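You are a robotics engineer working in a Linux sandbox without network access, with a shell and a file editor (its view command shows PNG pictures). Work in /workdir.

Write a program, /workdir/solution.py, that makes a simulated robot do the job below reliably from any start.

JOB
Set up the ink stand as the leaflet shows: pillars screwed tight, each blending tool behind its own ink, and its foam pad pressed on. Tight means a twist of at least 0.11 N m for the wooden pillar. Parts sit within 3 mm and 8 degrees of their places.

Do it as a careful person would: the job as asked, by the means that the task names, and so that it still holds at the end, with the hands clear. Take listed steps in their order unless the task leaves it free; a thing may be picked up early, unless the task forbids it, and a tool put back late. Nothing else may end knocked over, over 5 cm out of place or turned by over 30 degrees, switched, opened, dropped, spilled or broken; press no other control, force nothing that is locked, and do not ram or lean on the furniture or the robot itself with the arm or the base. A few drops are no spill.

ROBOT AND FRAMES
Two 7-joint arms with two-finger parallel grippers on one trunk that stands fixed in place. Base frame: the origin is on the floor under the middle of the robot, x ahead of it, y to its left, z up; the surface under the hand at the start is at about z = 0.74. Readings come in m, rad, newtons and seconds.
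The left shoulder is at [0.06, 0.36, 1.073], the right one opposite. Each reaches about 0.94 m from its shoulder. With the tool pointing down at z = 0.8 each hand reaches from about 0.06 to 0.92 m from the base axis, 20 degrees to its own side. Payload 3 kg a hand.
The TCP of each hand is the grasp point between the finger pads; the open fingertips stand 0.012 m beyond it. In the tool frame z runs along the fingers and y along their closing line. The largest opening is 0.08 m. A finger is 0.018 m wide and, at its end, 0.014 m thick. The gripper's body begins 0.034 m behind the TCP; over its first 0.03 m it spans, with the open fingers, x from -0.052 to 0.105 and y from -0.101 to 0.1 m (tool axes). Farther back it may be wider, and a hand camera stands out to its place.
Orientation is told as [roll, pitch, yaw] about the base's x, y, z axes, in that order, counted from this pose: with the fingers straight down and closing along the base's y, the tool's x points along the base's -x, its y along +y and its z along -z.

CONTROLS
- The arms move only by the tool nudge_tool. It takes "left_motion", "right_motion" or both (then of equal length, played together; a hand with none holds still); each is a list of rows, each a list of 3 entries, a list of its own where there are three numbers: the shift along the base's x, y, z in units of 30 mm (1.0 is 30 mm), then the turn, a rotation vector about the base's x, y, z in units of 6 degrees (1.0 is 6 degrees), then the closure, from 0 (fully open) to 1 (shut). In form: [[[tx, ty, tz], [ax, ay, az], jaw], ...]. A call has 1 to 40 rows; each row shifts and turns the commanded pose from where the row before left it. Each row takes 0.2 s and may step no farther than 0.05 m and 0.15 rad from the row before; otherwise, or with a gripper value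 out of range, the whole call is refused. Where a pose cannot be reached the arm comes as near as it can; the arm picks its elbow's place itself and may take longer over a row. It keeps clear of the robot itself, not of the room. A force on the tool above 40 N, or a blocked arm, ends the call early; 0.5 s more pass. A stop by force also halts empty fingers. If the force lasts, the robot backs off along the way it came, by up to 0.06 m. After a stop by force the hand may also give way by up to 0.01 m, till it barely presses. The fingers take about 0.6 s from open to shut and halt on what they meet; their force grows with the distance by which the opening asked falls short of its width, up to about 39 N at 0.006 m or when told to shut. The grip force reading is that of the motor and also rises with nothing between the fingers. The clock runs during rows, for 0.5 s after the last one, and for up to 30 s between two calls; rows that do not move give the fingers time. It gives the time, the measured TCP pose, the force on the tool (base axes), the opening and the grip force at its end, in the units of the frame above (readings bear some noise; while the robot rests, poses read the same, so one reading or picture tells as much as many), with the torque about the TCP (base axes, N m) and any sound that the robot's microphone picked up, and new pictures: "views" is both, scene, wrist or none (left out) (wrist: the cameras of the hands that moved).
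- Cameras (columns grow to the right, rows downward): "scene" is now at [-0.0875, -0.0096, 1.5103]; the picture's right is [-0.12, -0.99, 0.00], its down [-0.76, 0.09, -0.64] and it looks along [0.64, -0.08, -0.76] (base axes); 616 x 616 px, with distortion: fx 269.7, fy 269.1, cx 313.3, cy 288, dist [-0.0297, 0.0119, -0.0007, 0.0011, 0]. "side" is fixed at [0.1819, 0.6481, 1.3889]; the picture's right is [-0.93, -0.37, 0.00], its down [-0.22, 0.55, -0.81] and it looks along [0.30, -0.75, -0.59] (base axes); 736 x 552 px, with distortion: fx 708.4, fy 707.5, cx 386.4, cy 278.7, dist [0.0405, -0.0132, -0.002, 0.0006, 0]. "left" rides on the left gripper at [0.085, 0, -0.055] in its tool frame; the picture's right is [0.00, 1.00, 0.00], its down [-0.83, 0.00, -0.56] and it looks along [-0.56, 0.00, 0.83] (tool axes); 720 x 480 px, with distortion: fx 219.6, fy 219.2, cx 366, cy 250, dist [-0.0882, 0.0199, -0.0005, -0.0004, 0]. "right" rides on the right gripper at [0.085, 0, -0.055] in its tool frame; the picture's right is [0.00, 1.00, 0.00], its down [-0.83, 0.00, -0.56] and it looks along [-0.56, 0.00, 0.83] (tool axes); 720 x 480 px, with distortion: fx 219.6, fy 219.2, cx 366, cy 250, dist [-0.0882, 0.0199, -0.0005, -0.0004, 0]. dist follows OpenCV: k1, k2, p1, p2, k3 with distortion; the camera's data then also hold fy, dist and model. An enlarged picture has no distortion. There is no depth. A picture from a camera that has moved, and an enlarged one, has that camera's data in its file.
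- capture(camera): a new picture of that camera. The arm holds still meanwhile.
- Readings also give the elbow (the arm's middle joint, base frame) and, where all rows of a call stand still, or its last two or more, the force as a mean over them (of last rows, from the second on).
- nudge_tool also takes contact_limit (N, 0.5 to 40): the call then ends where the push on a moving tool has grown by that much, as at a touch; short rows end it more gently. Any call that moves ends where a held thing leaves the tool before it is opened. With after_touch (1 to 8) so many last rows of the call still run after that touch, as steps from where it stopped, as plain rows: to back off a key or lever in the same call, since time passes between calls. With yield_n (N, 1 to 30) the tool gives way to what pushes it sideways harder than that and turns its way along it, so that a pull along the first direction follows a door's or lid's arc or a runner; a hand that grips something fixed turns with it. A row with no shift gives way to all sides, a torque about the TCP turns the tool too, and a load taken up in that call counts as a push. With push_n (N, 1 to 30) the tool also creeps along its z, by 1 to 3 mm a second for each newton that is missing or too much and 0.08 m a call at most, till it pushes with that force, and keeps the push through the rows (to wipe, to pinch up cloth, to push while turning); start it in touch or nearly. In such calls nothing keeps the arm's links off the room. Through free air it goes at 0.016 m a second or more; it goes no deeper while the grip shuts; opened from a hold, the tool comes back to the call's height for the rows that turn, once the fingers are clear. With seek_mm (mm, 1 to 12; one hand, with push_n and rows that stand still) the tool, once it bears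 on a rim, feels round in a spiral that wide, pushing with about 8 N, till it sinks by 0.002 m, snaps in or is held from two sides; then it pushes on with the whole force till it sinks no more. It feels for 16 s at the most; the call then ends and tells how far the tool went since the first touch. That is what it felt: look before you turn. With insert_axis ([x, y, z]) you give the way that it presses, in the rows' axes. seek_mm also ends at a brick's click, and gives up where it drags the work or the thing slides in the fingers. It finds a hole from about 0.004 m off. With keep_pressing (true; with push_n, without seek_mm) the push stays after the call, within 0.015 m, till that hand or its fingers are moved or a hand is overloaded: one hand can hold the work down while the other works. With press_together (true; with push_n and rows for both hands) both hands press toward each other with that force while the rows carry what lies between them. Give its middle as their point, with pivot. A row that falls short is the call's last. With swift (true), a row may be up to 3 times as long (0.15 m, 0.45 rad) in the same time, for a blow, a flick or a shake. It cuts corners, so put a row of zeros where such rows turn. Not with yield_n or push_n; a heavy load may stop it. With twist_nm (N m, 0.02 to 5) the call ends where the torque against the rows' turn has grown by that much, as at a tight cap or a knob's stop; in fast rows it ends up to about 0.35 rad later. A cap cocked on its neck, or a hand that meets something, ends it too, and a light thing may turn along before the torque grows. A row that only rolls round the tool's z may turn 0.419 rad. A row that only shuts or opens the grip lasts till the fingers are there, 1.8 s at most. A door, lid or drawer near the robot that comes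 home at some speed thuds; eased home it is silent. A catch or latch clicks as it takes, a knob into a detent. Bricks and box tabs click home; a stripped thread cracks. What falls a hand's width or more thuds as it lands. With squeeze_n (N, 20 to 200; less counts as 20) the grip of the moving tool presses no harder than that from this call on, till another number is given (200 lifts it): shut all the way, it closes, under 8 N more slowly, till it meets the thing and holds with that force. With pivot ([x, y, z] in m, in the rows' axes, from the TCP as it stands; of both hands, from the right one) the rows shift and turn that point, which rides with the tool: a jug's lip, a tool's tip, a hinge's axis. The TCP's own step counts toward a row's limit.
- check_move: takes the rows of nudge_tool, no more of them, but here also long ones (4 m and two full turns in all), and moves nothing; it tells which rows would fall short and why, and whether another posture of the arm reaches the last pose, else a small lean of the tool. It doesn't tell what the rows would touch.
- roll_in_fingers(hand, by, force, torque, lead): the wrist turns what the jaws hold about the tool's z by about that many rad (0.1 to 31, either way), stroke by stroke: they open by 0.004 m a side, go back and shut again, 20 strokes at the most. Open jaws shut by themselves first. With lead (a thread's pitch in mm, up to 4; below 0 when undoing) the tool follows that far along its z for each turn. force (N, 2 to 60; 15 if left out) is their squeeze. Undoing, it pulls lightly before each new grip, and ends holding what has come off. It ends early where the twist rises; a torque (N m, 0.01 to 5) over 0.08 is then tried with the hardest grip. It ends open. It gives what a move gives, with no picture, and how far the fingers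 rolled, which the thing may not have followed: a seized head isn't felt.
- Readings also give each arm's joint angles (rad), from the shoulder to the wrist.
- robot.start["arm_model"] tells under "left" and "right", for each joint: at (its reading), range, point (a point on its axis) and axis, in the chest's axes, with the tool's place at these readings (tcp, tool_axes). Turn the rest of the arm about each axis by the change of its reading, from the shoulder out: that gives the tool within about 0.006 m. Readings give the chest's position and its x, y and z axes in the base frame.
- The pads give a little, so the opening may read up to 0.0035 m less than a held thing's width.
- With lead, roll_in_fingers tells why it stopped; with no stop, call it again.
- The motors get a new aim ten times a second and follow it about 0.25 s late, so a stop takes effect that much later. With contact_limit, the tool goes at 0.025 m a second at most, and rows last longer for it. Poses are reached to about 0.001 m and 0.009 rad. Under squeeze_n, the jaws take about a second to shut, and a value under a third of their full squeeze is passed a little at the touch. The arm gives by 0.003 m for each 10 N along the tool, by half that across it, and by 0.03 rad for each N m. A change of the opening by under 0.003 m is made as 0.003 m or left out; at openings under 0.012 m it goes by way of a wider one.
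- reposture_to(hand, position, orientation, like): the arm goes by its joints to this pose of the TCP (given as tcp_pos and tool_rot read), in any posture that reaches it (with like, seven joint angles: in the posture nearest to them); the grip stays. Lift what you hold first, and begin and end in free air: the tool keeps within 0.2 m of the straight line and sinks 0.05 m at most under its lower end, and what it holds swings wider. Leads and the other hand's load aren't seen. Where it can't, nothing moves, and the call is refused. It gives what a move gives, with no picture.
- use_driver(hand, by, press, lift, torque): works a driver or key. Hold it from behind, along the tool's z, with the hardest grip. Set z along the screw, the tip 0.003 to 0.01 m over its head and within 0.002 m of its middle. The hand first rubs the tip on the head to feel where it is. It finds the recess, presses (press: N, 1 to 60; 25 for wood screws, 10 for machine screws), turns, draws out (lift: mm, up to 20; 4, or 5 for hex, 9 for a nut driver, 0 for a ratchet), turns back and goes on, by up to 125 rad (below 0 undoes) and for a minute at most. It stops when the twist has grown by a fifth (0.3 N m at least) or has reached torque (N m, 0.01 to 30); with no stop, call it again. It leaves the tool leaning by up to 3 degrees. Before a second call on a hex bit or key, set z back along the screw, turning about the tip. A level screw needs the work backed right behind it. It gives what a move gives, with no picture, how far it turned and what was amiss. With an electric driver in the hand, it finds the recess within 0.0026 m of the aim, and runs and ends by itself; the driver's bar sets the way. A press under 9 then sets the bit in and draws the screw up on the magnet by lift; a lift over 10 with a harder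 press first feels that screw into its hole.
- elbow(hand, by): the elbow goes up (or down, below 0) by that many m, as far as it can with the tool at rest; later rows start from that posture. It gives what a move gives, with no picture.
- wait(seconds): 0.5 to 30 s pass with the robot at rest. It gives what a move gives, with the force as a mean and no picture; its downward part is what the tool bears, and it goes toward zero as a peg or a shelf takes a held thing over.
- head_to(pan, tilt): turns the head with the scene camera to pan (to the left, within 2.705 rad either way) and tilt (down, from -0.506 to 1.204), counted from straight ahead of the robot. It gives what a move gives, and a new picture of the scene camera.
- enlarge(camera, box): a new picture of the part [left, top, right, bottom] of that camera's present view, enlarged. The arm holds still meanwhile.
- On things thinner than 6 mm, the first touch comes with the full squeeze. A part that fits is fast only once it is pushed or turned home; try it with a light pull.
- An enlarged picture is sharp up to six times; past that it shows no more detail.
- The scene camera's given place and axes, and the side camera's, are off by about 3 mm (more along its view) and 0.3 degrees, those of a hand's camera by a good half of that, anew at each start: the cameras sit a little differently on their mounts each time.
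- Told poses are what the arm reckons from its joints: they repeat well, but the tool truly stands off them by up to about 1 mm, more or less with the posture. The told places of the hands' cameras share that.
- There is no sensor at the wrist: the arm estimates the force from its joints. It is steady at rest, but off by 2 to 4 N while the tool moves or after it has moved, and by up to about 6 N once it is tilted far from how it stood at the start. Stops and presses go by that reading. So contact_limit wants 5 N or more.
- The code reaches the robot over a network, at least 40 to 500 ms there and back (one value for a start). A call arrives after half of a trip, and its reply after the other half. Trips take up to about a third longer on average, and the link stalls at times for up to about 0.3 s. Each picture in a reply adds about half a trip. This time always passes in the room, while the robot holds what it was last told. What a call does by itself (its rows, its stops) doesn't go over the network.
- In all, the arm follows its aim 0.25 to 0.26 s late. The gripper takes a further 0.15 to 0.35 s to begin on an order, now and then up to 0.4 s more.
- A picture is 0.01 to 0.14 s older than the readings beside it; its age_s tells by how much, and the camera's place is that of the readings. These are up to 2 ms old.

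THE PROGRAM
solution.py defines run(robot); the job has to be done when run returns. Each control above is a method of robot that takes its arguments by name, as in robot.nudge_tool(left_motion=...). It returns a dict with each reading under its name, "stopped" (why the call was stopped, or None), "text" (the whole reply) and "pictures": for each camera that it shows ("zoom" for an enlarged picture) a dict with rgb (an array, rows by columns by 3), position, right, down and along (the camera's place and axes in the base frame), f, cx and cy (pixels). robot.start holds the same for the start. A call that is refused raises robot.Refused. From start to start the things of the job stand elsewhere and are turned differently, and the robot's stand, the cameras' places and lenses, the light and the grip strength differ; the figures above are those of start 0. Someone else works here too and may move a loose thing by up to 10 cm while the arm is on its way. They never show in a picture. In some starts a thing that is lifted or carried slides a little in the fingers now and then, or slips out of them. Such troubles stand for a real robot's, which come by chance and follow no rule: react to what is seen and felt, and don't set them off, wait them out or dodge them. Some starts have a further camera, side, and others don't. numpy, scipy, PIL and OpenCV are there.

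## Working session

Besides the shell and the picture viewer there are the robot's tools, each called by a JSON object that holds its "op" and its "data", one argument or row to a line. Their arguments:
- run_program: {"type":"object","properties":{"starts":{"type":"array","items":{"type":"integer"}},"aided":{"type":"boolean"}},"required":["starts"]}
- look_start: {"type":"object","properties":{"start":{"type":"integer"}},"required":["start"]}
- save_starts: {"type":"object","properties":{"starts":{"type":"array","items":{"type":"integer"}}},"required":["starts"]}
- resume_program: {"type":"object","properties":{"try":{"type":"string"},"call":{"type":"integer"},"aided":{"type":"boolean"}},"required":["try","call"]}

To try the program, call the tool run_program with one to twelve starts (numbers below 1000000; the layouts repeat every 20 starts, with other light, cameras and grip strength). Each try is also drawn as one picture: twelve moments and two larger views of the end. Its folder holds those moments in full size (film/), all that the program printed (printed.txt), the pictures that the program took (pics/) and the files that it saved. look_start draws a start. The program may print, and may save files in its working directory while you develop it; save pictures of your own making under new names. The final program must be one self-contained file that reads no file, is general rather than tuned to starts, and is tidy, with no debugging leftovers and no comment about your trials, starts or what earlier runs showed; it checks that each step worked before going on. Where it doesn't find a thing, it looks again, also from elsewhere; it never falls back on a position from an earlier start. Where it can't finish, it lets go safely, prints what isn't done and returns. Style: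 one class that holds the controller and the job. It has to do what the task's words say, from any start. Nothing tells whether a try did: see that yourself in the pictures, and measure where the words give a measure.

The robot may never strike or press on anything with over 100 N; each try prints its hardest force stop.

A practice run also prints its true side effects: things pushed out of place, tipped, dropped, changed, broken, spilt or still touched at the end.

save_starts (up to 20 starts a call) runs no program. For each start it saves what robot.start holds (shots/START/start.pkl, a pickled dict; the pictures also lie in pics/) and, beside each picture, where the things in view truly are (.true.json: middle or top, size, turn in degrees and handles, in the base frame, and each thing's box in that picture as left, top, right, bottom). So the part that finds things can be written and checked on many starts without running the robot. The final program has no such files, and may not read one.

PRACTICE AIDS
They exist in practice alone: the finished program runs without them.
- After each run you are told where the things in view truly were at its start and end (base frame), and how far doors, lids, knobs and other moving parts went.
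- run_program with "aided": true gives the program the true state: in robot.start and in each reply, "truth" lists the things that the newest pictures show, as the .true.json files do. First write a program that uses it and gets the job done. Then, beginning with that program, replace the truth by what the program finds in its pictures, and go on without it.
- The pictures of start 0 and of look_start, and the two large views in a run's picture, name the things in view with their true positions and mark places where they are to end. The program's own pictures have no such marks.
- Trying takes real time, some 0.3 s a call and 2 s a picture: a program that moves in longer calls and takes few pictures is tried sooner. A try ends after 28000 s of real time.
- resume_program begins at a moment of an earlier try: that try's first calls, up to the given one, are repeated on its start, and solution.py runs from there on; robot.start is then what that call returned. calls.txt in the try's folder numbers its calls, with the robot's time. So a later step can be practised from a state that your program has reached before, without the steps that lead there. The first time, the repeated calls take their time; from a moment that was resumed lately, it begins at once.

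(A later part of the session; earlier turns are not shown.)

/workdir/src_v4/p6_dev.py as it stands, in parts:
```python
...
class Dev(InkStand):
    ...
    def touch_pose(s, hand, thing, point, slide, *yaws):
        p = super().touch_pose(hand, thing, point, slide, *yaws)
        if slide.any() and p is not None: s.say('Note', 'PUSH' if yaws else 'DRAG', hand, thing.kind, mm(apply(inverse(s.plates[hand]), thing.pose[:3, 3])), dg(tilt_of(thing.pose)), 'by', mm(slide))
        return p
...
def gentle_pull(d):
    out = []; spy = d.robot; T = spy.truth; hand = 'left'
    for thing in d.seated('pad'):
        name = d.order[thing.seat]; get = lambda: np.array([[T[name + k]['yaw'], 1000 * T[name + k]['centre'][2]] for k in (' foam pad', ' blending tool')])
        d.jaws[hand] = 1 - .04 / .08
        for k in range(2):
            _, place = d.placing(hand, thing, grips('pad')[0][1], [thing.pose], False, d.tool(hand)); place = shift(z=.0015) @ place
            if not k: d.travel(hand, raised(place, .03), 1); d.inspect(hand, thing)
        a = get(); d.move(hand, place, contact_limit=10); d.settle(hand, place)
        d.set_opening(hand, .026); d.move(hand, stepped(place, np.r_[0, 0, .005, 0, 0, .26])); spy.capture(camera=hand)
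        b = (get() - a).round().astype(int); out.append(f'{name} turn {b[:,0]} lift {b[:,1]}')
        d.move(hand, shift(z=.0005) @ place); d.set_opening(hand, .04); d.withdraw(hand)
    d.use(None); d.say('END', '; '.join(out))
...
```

```bash
cd /workdir; grep -v "plan \|ADVANCE\|as much as" runs/039_start57/trace.txt | grep "pad\|pushed\|seat shift" | cut -c1-150 | tail -62; python dev/t_acc.py '039_*'
```

```text
     pad 0.95 1 [484.9, 209.8, 755.0] tilt 0.7 yaw 0.0 | red err [-0.1, -0.2, -0.0] t0
     pad 0.94 126 [554.8, 299.9, 754.9] tilt 0.7 yaw -0.0 | green err [-0.2, -0.1, -0.1] t0
     pad 0.94 221 [484.8, 269.8, 754.6] tilt 0.9 yaw 0.0 | blue err [-0.2, -0.2, -0.4] t0
     pad 0.93 24 [555.1, 239.5, 755.3] tilt 0.6 yaw -0.0 | brown err [0.1, -0.5, 0.3] t0
     pad 0.91 46 [555.1, 179.7, 755.2] tilt 0.9 yaw 0.0 | yellow err [0.1, -0.3, 0.2] t0
[333 751s cpu10] seat shift [-0.8, 0.3, -0.0, -0.0, 0.0, 1.7] q 0.93
[353 782s cpu12] seat shift [-0.7, -0.5, -0.1, 0.0, 0.0, 0.9] q 0.92
[372 814s cpu14] seat shift [-0.8, -0.8, -0.0, -0.1, 0.0, 1.4] q 0.95
[391 846s cpu16] seat shift [-0.6, -0.6, 0.0, -0.0, 0.0, 0.3] q 0.93
[412 879s cpu18] seat shift [-0.6, -1.0, -0.0, -0.0, 0.0, 0.6] q 0.95
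[425 902s cpu20] inspect pad 0.94 1 [485.4, 210.3, 755.8] tilt 0.0 yaw 0.0 | red err [0.4, 0.3, 0.8] t0
[434 917s cpu22] held pad [0.8  0.85] open 0.0215 change [0.1, 0.1, 0.1] [0.1, -0.3, 0.0] | red err [0.6, 0.2, 0.6] t0
[434 917s cpu22] seat shift [-0.7, -1.0, 0.0, -0.0, 0.0, -0.0] q 0.97
[442 926s cpu23] inspect pad 0.96 0 [604.2, -74.3, 863.2] tilt 0.0 yaw 0.0 | red err [0.2, 0.7, 0.2] t0
[442 926s cpu23] IN PLACE pad [-0.5, 0.5, -0.0] 0.0
[442 926s cpu23] Note DRAG left pad [28.8, -44.5, 94.9] 0.0 by [0.9, 0.8, 0.0]
  [446] pushed [0.6056, -0.0751, 0.8804] [-4.5, 3.2, 20.1] [-3.59, 1.28, 16.44]
  [447] pushed [0.605, -0.0741, 0.8806] [1.1, -4.0, 6.0] [1.33, -4.14, 7.39]
[450 938s cpu23] inspect pad 0.97 1 [604.3, -74.3, 863.2] tilt 0.0 yaw -0.0 | red err [0.3, 0.7, 0.2] t0
[450 938s cpu23] IN PLACE pad [-0.8, -0.7, -0.0] 0.0
[454 948s cpu24] inspect pad 0.96 121 [555.3, 300.5, 755.9] tilt 0.0 yaw 0.0 | green err [0.3, 0.5, 0.9] t0
[463 962s cpu26] held pad [0.81 0.84] open 0.0213 change [0.0, -0.0, -0.2] [0.0, -0.1, -0.1] | green err [0.3, 0.3, 0.8] t0
[463 962s cpu26] seat shift [-0.8, -1.1, 0.0, -0.0, -0.0, 0.0] q 0.97
[469 968s cpu26] inspect pad 0.98 125 [605.2, -30.1, 863.6] tilt 0.0 yaw -0.0 | green err [0.2, 0.9, 0.6] t0
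[469 968s cpu26] IN PLACE pad [0.6, 0.8, 0.4] 0.0
[469 968s cpu26] Note DRAG left pad [29.8, -0.3, 95.3] 0.0 by [0.5, 0.7, -0.0]
  [473] pushed [0.6066, -0.031, 0.8803] [-3.8, 2.4, 18.9] [-4.31, 2.67, 17.06]
  [474] pushed [0.6058, -0.03, 0.8805] [0.1, -1.2, 8.3] [0.99, -2.01, 7.48]
[477 982s cpu27] inspect pad 0.97 124 [605.5, -30.0, 863.7] tilt 0.0 yaw 0.0 | green err [0.5, 0.0, 0.7] t0
[477 982s cpu27] IN PLACE pad [-0.2, -0.5, 0.5] 0.0
[481 991s cpu29] inspect pad 0.95 220 [485.2, 270.2, 755.8] tilt 0.0 yaw 0.0 | blue err [0.2, 0.2, 0.8] t0
[489 1005s cpu30] held pad [0.82 0.84] open 0.0215 change [0.1, 0.1, -0.3] [0.0, -0.2, -0.0] | blue err [0.1, 0.2, 0.7] t0
[489 1005s cpu30] seat shift [-0.4, -1.4, 0.0, -0.0, 0.0, -0.0] q 0.95
[494 1011s cpu31] inspect pad 0.98 220 [605.0, 13.1, 863.5] tilt 0.0 yaw -0.0 | blue err [0.0, 0.1, 0.5] t0
[494 1011s cpu31] IN PLACE pad [-0.0, 0.3, 0.3] 0.0
[494 1011s cpu31] Note DRAG left pad [29.6, 42.9, 95.2] 0.0 by [0.4, 1.3, -0.0]
  [498] pushed [0.6064, 0.0126, 0.8805] [-1.5, 1.1, 19.0] [-1.83, 1.28, 17.09]
  [499] pushed [0.605, 0.0138, 0.8806] [2.7, -3.5, 7.4] [3.13, -3.69, 7.47]
[502 1023s cpu31] inspect pad 0.97 220 [604.6, 14.2, 863.5] tilt 0.0 yaw 0.0 | blue err [0.6, 0.2, 0.5] t0
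[502 1023s cpu31] IN PLACE pad [-0.8, -0.1, 0.3] 0.0
[506 1032s cpu33] inspect pad 0.96 26 [555.4, 240.5, 755.9] tilt 0.0 yaw -0.0 | brown err [0.4, 0.5, 0.9] t0
[515 1046s cpu34] held pad [0.73 0.77] open 0.0215 change [0.1, 0.0, 0.3] [0.0, -0.2, -0.0] | brown err [0.6, -0.3, -0.2] t0
[515 1046s cpu34] seat shift [0.1, -0.6, 0.0, -0.0, 0.0, 0.0] q 0.96
[524 1056s cpu34] inspect pad 0.96 24 [605.4, 58.7, 863.6] tilt 0.0 yaw 0.0 | brown err [0.4, 0.7, 0.6] t0
[524 1056s cpu34] IN PLACE pad [-0.1, 1.1, 0.4] 0.0
[524 1056s cpu34] Note DRAG left pad [30.0, 88.5, 95.4] 0.0 by [-0.0, 0.0, -0.0]
  [528] pushed [0.6071, 0.0586, 0.8803] [-3.3, 1.4, 18.5] [-3.11, 1.49, 16.92]
  [529] pushed [0.606, 0.0582, 0.8803] [1.8, -0.7, 8.2] [2.45, -0.94, 7.57]
[532 1068s cpu35] inspect pad 0.96 24 [605.7, 57.9, 863.6] tilt 0.0 yaw 0.0 | brown err [0.7, 0.9, 0.6] t0
[532 1068s cpu35] IN PLACE pad [0.3, -0.8, 0.5] 0.0
[536 1077s cpu36] inspect pad 0.95 45 [555.0, 180.5, 755.8] tilt 0.0 yaw 0.0 | yellow err [-0.0, 0.5, 0.8] t0
[544 1092s cpu37] held pad [0.82 0.85] open 0.0212 change [0.1, 0.1, -0.3] [-0.0, -0.2, 0.0] | yellow err [0.3, 0.2, 0.2] t0
[544 1092s cpu37] seat shift [0.2, -1.5, 0.0, 0.0, 0.0, -0.0] q 0.97
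[551 1100s cpu38] inspect pad 0.96 46 [606.0, -119.7, 863.3] tilt 0.0 yaw 0.0 | yellow err [-0.0, 0.3, 0.3] t0
[551 1100s cpu38] IN PLACE pad [0.4, -0.4, 0.0] 0.0
[551 1100s cpu38] Note DRAG left pad [30.6, -89.9, 95.0] 0.0 by [-0.4, 1.7, -0.0]
  [555] pushed [0.6073, -0.1205, 0.8805] [-2.5, 1.2, 17.4] [-3.79, 2.16, 16.25]
  [556] pushed [0.6055, -0.1184, 0.8807] [2.1, -3.6, 7.3] [2.32, -4.12, 7.33]
[559 1112s cpu38] inspect pad 0.97 46 [605.9, -118.5, 863.2] tilt 0.0 yaw -0.0 | yellow err [0.9, 0.5, 0.2] t0
[559 1112s cpu38] IN PLACE pad [0.3, -0.5, 0.0] 0.0
[573 1132s cpu40] END true errors {'rail': [1.3], 'cube': [0.3, 0.3, 0.3, 1.0, 0.3], 'tool': [1.2, 1.5, 1.2, 1.5, 1.5], 'pad': [1.5, 0.2, 1.0, 1.2, 1.
pad 1 held est-true                        n   5 mean [+0.18 +0.35] sd [+0.26 +0.13] max 0.7
pad 2 host est-true                        n   5 mean [+0.29 +0.68] sd [+0.23 +0.35] max 1.3
pad 3 release est - goal                   n   5 mean [-0.01 +0.07] sd [+0.21 +0.23] max 0.4
pad 4 true after release - release est     n   5 mean [+0.01 -0.18] sd [+0.36 +0.21] max 0.6
pad 5 look est-true                        n   5 mean [-0.27 +0.5 ] sd [+0.14 +0.3 ] max 0.9
pad 5b look est-goal                       n   5 mean [-0.27 +0.38] sd [+0.5 +0.4] max 1.1
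pad 6 true pad-tool                        n   5 mean [-0.14 +0.43] sd [+0.53 +0.35] max 1.0
pad 7 tcp drift (out)                      n   5 mean [+0.02 +0.44] sd [+0.73 +0.3 ] max 1.4
pad 8 pad est shift (out)                  n   5 mean [-0.18 +0.26] sd [+0.62 +0.5 ] max 1.2
pad 8b tool true shift (out)               n   5 mean [-0.25 +0.34] sd [+0.73 +0.31] max 1.4
pad 9 final true pad-tool                  n   5 mean [-0.42 +0.14] sd [+0.35 +0.83] max 1.4
tool 1 held est-true                       n   5 mean [+0.04 +0.3 ] sd [+0.33 +0.35] max 0.9
tool 3 release est - goal                  n   5 mean [-0.   -0.14] sd [+0.3  +0.35] max 0.6
tool 4 true after release - release est    n   5 mean [+0.   -0.51] sd [+0.42 +0.37] max 1.2
tool 5 look est-true                       n   5 mean [-0.19 +0.41] sd [+0.52 +0.27] max 1.1
tool 5b look est-goal                      n   5 mean [-0.1  -0.16] sd [+0.24 +0.32] max 0.7
```

```bash
cd /workdir && sed -i 's/d.travel(hand, raised(place, .03), 1)/d.travel(hand, raised(place, .03))/' src/p6_dev.py && sed -i "s/if slide.any() and p is not None: s.say('Note'/if np.linalg.norm(slide) > .003 * (thing.kind == 'pad') and p is not None: s.say('Note'/" src/p6_dev.py && OMP_NUM_THREADS=1 python dev/mock.py 0 0 16 && python dev/build.py set='PULL=True'
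```

```text
0 ok 44s 385 calls 61 sweeps 563s: s s 
16 ok 44s 366 calls 56 sweeps 550s: s 
['/workdir/src/p1_head.py', '/workdir/src/p2_geom.py', '/workdir/src/p3_vision.py', '/workdir/src/p4_find.py', '/workdir/src/p4b_hand.py', '/workdir/src/p5_job.py'] 1836 lines
```

{"op": "run_program", "data": {
  "starts": [76,78,86,89,75],
  "aided": true
}}

```text
start 76: the program ran to its end; ended at 1251 s after 635 calls; force stops 0; side effects: none; picture: runs/040_start76/film.png
truly, at the start (base frame, m): five hole rail middle [0.555, -0.08, 0.764], turned -90.0 degrees; brown ink cube middle [0.315, -0.008, 0.76], turned 134.0 degrees; brown blending tool middle [0.49, 0.175, 0.793], turned -90.0 degrees; brown foam pad middle [0.405, 0.19, 0.755], turned -90.0 degrees; blue ink cube middle [0.332, -0.198, 0.76], turned 16.0 degrees; blue blending tool middle [0.55, 0.15, 0.793], turned -90.0 degrees; blue foam pad middle [0.334, 0.21, 0.755], turned -52.0 degrees; green ink cube middle [0.352, -0.44, 0.76], turned -127.0 degrees; green blending tool middle [0.55, 0.2, 0.793], turned -90.0 degrees; green foam pad middle [0.405, 0.25, 0.755], turned -90.0 degrees; red ink cube middle [0.282, -0.273, 0.756], turned -141.0 degrees; red blending tool middle [0.49, 0.225, 0.793], turned -90.0 degrees; red foam pad middle [0.335, 0.16, 0.755], turned -90.0 degrees; yellow ink cube middle [0.287, -0.062, 0.757], turned -114.0 degrees; yellow blending tool middle [0.55, 0.25, 0.793], turned -90.0 degrees; yellow foam pad middle [0.405, 0.13, 0.755], turned -90.0 degrees
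truly, at the end (base frame, m): five hole rail middle [0.455, -0.08, 0.838], turned -90.0 degrees; brown ink cube middle [0.393, 0.008, 0.771], turned 0.0 degrees; brown blending tool middle [0.456, 0.008, 0.824], turned -91.0 degrees; brown foam pad middle [0.455, 0.008, 0.863], turned -90.0 degrees; blue ink cube middle [0.394, -0.036, 0.771], turned -180.0 degrees; blue blending tool middle [0.455, -0.035, 0.824], turned -90.0 degrees; blue foam pad middle [0.454, -0.036, 0.863], turned -78.0 degrees; green ink cube middle [0.394, -0.081, 0.771], turned 90.0 degrees; green blending tool middle [0.455, -0.079, 0.824], turned -93.0 degrees; green foam pad middle [0.455, -0.079, 0.863], turned -109.0 degrees; red ink cube middle [0.394, -0.125, 0.771], turned 1.0 degrees; red blending tool middle [0.455, -0.124, 0.824], turned -90.0 degrees; red foam pad middle [0.455, -0.123, 0.863], turned -90.0 degrees; yellow ink cube middle [0.394, -0.168, 0.771], turned 90.0 degrees; yellow blending tool middle [0.455, -0.167, 0.824], turned -90.0 degrees; yellow foam pad middle [0.455, -0.166, 0.863], turned -135.0 degrees
[561 1148s cpu103] END []
[562 1148s cpu103] END true errors {'rail': [1.1], 'cube': [0.0, 1.0, 1.4, 1.4, 1.0], 'tool': [1.0, 1.0, 1.0, 0.1, 0.1], 'pad': [1.0, 0.1, 0.1, 0.1, 1.0]}
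[635 1251s cpu106] END green turn [13 13] lift [4 4]; red turn [15 15] lift [5 5]; brown turn [15 15] lift [4 4]; blue turn [16 15] lift [6 6]; yellow turn [15 15] lift [5 5]

start 78: the program ran to its end; ended at 1639 s after 817 calls; force stops 0; side effects: none; picture: runs/040_start78/film.png
truly, at the start (base frame, m): five hole rail middle [0.555, -0.08, 0.764], turned -90.0 degrees; brown ink cube middle [0.339, -0.265, 0.76], turned 109.0 degrees; brown blending tool middle [0.49, 0.175, 0.793], turned -90.0 degrees; brown foam pad middle [0.405, 0.19, 0.755], turned -90.0 degrees; blue ink cube middle [0.302, -0.329, 0.76], turned 82.0 degrees; blue blending tool middle [0.55, 0.15, 0.793], turned -90.0 degrees; blue foam pad middle [0.335, 0.22, 0.755], turned -90.0 degrees; green ink cube middle [0.457, -0.461, 0.756], turned -30.0 degrees; green blending tool middle [0.55, 0.2, 0.793], turned -90.0 degrees; green foam pad middle [0.405, 0.25, 0.755], turned -90.0 degrees; red ink cube middle [0.467, -0.283, 0.76], turned 135.0 degrees; red blending tool middle [0.49, 0.225, 0.793], turned -90.0 degrees; red foam pad middle [0.335, 0.16, 0.755], turned -90.0 degrees; yellow ink cube middle [0.299, -0.199, 0.76], turned -58.0 degrees; yellow blending tool middle [0.55, 0.25, 0.793], turned -90.0 degrees; yellow foam pad middle [0.405, 0.13, 0.755], turned -90.0 degrees
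truly, at the end (base frame, m): five hole rail middle [0.456, -0.081, 0.838], turned -90.0 degrees; brown ink cube middle [0.392, 0.008, 0.771], turned -90.0 degrees; brown blending tool middle [0.455, 0.008, 0.824], turned -90.0 degrees; brown foam pad middle [0.455, 0.008, 0.863], turned -134.0 degrees; blue ink cube middle [0.393, -0.036, 0.771], turned -179.0 degrees; blue blending tool middle [0.455, -0.037, 0.824], turned -93.0 degrees; blue foam pad middle [0.455, -0.036, 0.863], turned -108.0 degrees; green ink cube middle [0.393, -0.08, 0.771], turned -90.0 degrees; green blending tool middle [0.456, -0.08, 0.824], turned -89.0 degrees; green foam pad middle [0.457, -0.081, 0.863], turned -109.0 degrees; red ink cube middle [0.392, -0.124, 0.771], turned 90.0 degrees; red blending tool middle [0.456, -0.125, 0.824], turned -90.0 degrees; red foam pad middle [0.455, -0.125, 0.863], turned -90.0 degrees; yellow ink cube middle [0.392, -0.168, 0.771], turned 0.0 degrees; yellow blending tool middle [0.455, -0.169, 0.824], turned -91.0 degrees; yellow foam pad middle [0.455, -0.168, 0.863], turned -136.0 degrees
[741 1533s cpu205] END []
[742 1533s cpu205] END true errors {'rail': [1.1], 'cube': [1.0, 0.0, 0.0, 1.0, 1.0], 'tool': [0.1, 1.4, 0.1, 1.0, 1.0], 'pad': [0.1, 0.1, 1.4, 0.1, 0.1]}
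[817 1639s cpu208] END green turn [16 15] lift [5 5]; brown turn [15 16] lift [4 4]; blue turn [11 11] lift [5 5]; red turn [15 15] lift [4 4]; yellow turn [15 15] lift [5 5]

start 86: the program ran to its end; ended at 1420 s after 734 calls; force stops 0; side effects: none; picture: runs/040_start86/film.png
truly, at the start (base frame, m): five hole rail middle [0.605, -0.08, 0.764], turned -90.0 degrees; brown ink cube middle [0.377, -0.057, 0.76], turned 64.0 degrees; brown blending tool middle [0.54, 0.175, 0.793], turned -90.0 degrees; brown foam pad middle [0.456, 0.2, 0.755], turned 22.0 degrees; blue ink cube middle [0.346, -0.435, 0.76], turned 41.0 degrees; blue blending tool middle [0.6, 0.15, 0.793], turned -90.0 degrees; blue foam pad middle [0.385, 0.22, 0.755], turned -90.0 degrees; green ink cube middle [0.365, -0.31, 0.76], turned -61.0 degrees; green blending tool middle [0.6, 0.2, 0.793], turned -90.0 degrees; green foam pad middle [0.455, 0.25, 0.755], turned -90.0 degrees; red ink cube middle [0.573, -0.326, 0.76], turned -118.0 degrees; red blending tool middle [0.54, 0.225, 0.793], turned -90.0 degrees; red foam pad middle [0.385, 0.16, 0.755], turned -90.0 degrees; yellow ink cube middle [0.406, -0.436, 0.76], turned -68.0 degrees; yellow blending tool middle [0.6, 0.25, 0.793], turned -90.0 degrees; yellow foam pad middle [0.468, 0.135, 0.755], turned -78.0 degrees
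truly, at the end (base frame, m): five hole rail middle [0.505, -0.08, 0.838], turned -90.0 degrees; brown ink cube middle [0.443, 0.008, 0.771], turned 90.0 degrees; brown blending tool middle [0.505, 0.009, 0.824], turned -90.0 degrees; brown foam pad middle [0.506, 0.008, 0.863], turned -16.0 degrees; blue ink cube middle [0.443, -0.037, 0.771], turned -90.0 degrees; blue blending tool middle [0.504, -0.035, 0.824], turned -91.0 degrees; blue foam pad middle [0.505, -0.035, 0.863], turned -91.0 degrees; green ink cube middle [0.443, -0.08, 0.771], turned 1.0 degrees; green blending tool middle [0.505, -0.079, 0.824], turned -90.0 degrees; green foam pad middle [0.505, -0.078, 0.863], turned -105.0 degrees; red ink cube middle [0.443, -0.124, 0.771], turned -90.0 degrees; red blending tool middle [0.504, -0.123, 0.824], turned -92.0 degrees; red foam pad middle [0.504, -0.123, 0.863], turned -90.0 degrees; yellow ink cube middle [0.443, -0.168, 0.771], turned 180.0 degrees; yellow blending tool middle [0.504, -0.167, 0.824], turned -95.0 degrees; yellow foam pad middle [0.505, -0.166, 0.863], turned -43.0 degrees
[658 1318s cpu130] END []
[659 1318s cpu130] END true errors {'rail': [1.1], 'cube': [0.0, 1.0, 0.0, 0.0, 0.0], 'tool': [0.1, 1.0, 1.4, 0.1, 1.0], 'pad': [2.2, 1.0, 1.0, 1.0, 1.0]}
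[734 1420s cpu133] END red turn [13 13] lift [4 4]; brown turn [14 14] lift [4 4]; green turn [15 15] lift [5 5]; blue turn [15 15] lift [5 5]; yellow turn [10 10] lift [4 4]

start 89: the program ran to its end; ended at 1862 s after 777 calls; force stops 0; side effects: none; picture: runs/040_start89/film.png
truly, at the start (base frame, m): five hole rail middle [0.655, 0.02, 0.764], turned -90.0 degrees; brown ink cube middle [0.382, -0.106, 0.755], turned 176.0 degrees; brown blending tool middle [0.59, 0.275, 0.793], turned -90.0 degrees; brown foam pad middle [0.488, 0.292, 0.755], turned -171.0 degrees; blue ink cube middle [0.43, 0.073, 0.76], turned -84.0 degrees; blue blending tool middle [0.65, 0.25, 0.793], turned -90.0 degrees; blue foam pad middle [0.435, 0.32, 0.755], turned -90.0 degrees; green ink cube middle [0.639, -0.336, 0.76], turned 19.0 degrees; green blending tool middle [0.65, 0.3, 0.793], turned -90.0 degrees; green foam pad middle [0.505, 0.35, 0.755], turned -90.0 degrees; red ink cube middle [0.536, -0.242, 0.76], turned -134.0 degrees; red blending tool middle [0.59, 0.325, 0.793], turned -90.0 degrees; red foam pad middle [0.435, 0.26, 0.755], turned -90.0 degrees; yellow ink cube middle [0.439, -0.309, 0.76], turned -10.0 degrees; yellow blending tool middle [0.65, 0.35, 0.793], turned -90.0 degrees; yellow foam pad middle [0.487, 0.242, 0.755], turned 102.0 degrees
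truly, at the end (base frame, m): five hole rail middle [0.555, 0.019, 0.838], turned -90.0 degrees; brown ink cube middle [0.493, 0.108, 0.771], turned 0.0 degrees; brown blending tool middle [0.554, 0.108, 0.824], turned -90.0 degrees; brown foam pad middle [0.488, 0.292, 0.755], turned -171.0 degrees; blue ink cube middle [0.493, 0.064, 0.771], turned -90.0 degrees; blue blending tool middle [0.555, 0.063, 0.824], turned -90.0 degrees; blue foam pad middle [0.435, 0.32, 0.755], turned -90.0 degrees; green ink cube middle [0.492, 0.02, 0.771], turned 0.0 degrees; green blending tool middle [0.66, 0.047, 0.783], turned -11.0 degrees; green foam pad middle [0.505, 0.35, 0.755], turned -90.0 degrees; red ink cube middle [0.493, -0.024, 0.771], turned 180.0 degrees; red blending tool middle [0.555, -0.024, 0.824], turned -90.0 degrees; red foam pad middle [0.435, 0.26, 0.755], turned -90.0 degrees; yellow ink cube middle [0.493, -0.068, 0.771], turned -90.0 degrees; yellow blending tool middle [0.555, -0.069, 0.824], turned -88.0 degrees; yellow foam pad middle [0.487, 0.242, 0.755], turned 102.0 degrees
Not done: 1 of 5 tools are not in place.
Not done: 5 of 5 pads are not in place.
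[776 1861s cpu808] END ['tool', 'pad']
[777 1861s cpu808] END true errors {'rail': [1.1], 'cube': [0.0, 0.0, 1.0, 0.0, 0.0], 'tool': [1.0, 1.0, 215.9, 0.1, 1.0], 'pad': [223.6, 302.6, 350.8, 326.6, 335.2]}
[777 1861s cpu808] END

start 75: the program ran to its end; ended at 1576 s after 864 calls; force stops 0; side effects: none; picture: runs/040_start75/film.png
truly, at the start (base frame, m): five hole rail middle [0.555, 0.02, 0.764], turned -90.0 degrees; brown ink cube middle [0.462, -0.348, 0.76], turned 34.0 degrees; brown blending tool middle [0.49, 0.275, 0.793], turned -90.0 degrees; brown foam pad middle [0.405, 0.29, 0.755], turned -90.0 degrees; blue ink cube middle [0.3, -0.328, 0.76], turned -169.0 degrees; blue blending tool middle [0.55, 0.25, 0.793], turned -90.0 degrees; blue foam pad middle [0.344, 0.313, 0.755], turned -9.0 degrees; green ink cube middle [0.498, -0.182, 0.76], turned -22.0 degrees; green blending tool middle [0.55, 0.3, 0.793], turned -90.0 degrees; green foam pad middle [0.405, 0.35, 0.755], turned -90.0 degrees; red ink cube middle [0.315, -0.102, 0.76], turned -131.0 degrees; red blending tool middle [0.49, 0.325, 0.793], turned -90.0 degrees; red foam pad middle [0.335, 0.26, 0.755], turned -90.0 degrees; yellow ink cube middle [0.41, -0.33, 0.76], turned 94.0 degrees; yellow blending tool middle [0.55, 0.35, 0.793], turned -90.0 degrees; yellow foam pad middle [0.424, 0.211, 0.755], turned 127.0 degrees
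truly, at the end (base frame, m): five hole rail middle [0.455, 0.02, 0.838], turned -90.0 degrees; brown ink cube middle [0.394, 0.107, 0.771], turned -90.0 degrees; brown blending tool middle [0.454, 0.108, 0.824], turned -87.0 degrees; brown foam pad middle [0.455, 0.107, 0.863], turned -134.0 degrees; blue ink cube middle [0.394, 0.063, 0.771], turned -90.0 degrees; blue blending tool middle [0.456, 0.064, 0.824], turned -90.0 degrees; blue foam pad middle [0.456, 0.065, 0.863], turned -9.0 degrees; green ink cube middle [0.394, 0.019, 0.771], turned -90.0 degrees; green blending tool middle [0.456, 0.02, 0.824], turned -90.0 degrees; green foam pad middle [0.455, 0.021, 0.863], turned -90.0 degrees; red ink cube middle [0.394, -0.025, 0.771], turned 90.0 degrees; red blending tool middle [0.456, -0.023, 0.824], turned -91.0 degrees; red foam pad middle [0.456, -0.023, 0.863], turned -72.0 degrees; yellow ink cube middle [0.393, -0.069, 0.771], turned -90.0 degrees; yellow blending tool middle [0.456, -0.068, 0.824], turned -89.0 degrees; yellow foam pad middle [0.456, -0.069, 0.863], turned 98.0 degrees
[782 1478s cpu218] END []
[783 1478s cpu218] END true errors {'rail': [1.1], 'cube': [1.4, 1.4, 1.4, 1.4, 1.0], 'tool': [1.0, 1.0, 0.1, 1.0, 1.0], 'pad': [0.1, 1.4, 1.0, 1.0, 1.0]}
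[862 1576s cpu220] END green turn [15 14] lift [5 5]; red turn [13 13] lift [5 5]; blue turn [15 14] lift [6 6]; brown turn [15  3] lift [5 0]; yellow turn [15 15] lift [4 4]
```

```bash
cd /workdir; ls; ls runs | tail -20; wc -l src/*
```

```text
data
dev
pics
runs
shots
solution.py
src
src_v1
src_v2
src_v3
src_v4
start0
037_start81
037_start82
037_start84
037_start85
037_start86
037_start87
037_start88
037_start89
038_start76
038_start77
038_start78
038_start79
038_start80
038_start83
039_start57
040_start75
040_start76
040_start78
040_start86
040_start89
  122 src/p1_head.py
  120 src/p2_geom.py
  191 src/p3_vision.py
  287 src/p4_find.py
  196 src/p4b_hand.py
  797 src/p5_job.py
  120 src/p6_dev.py
 1833 total
```

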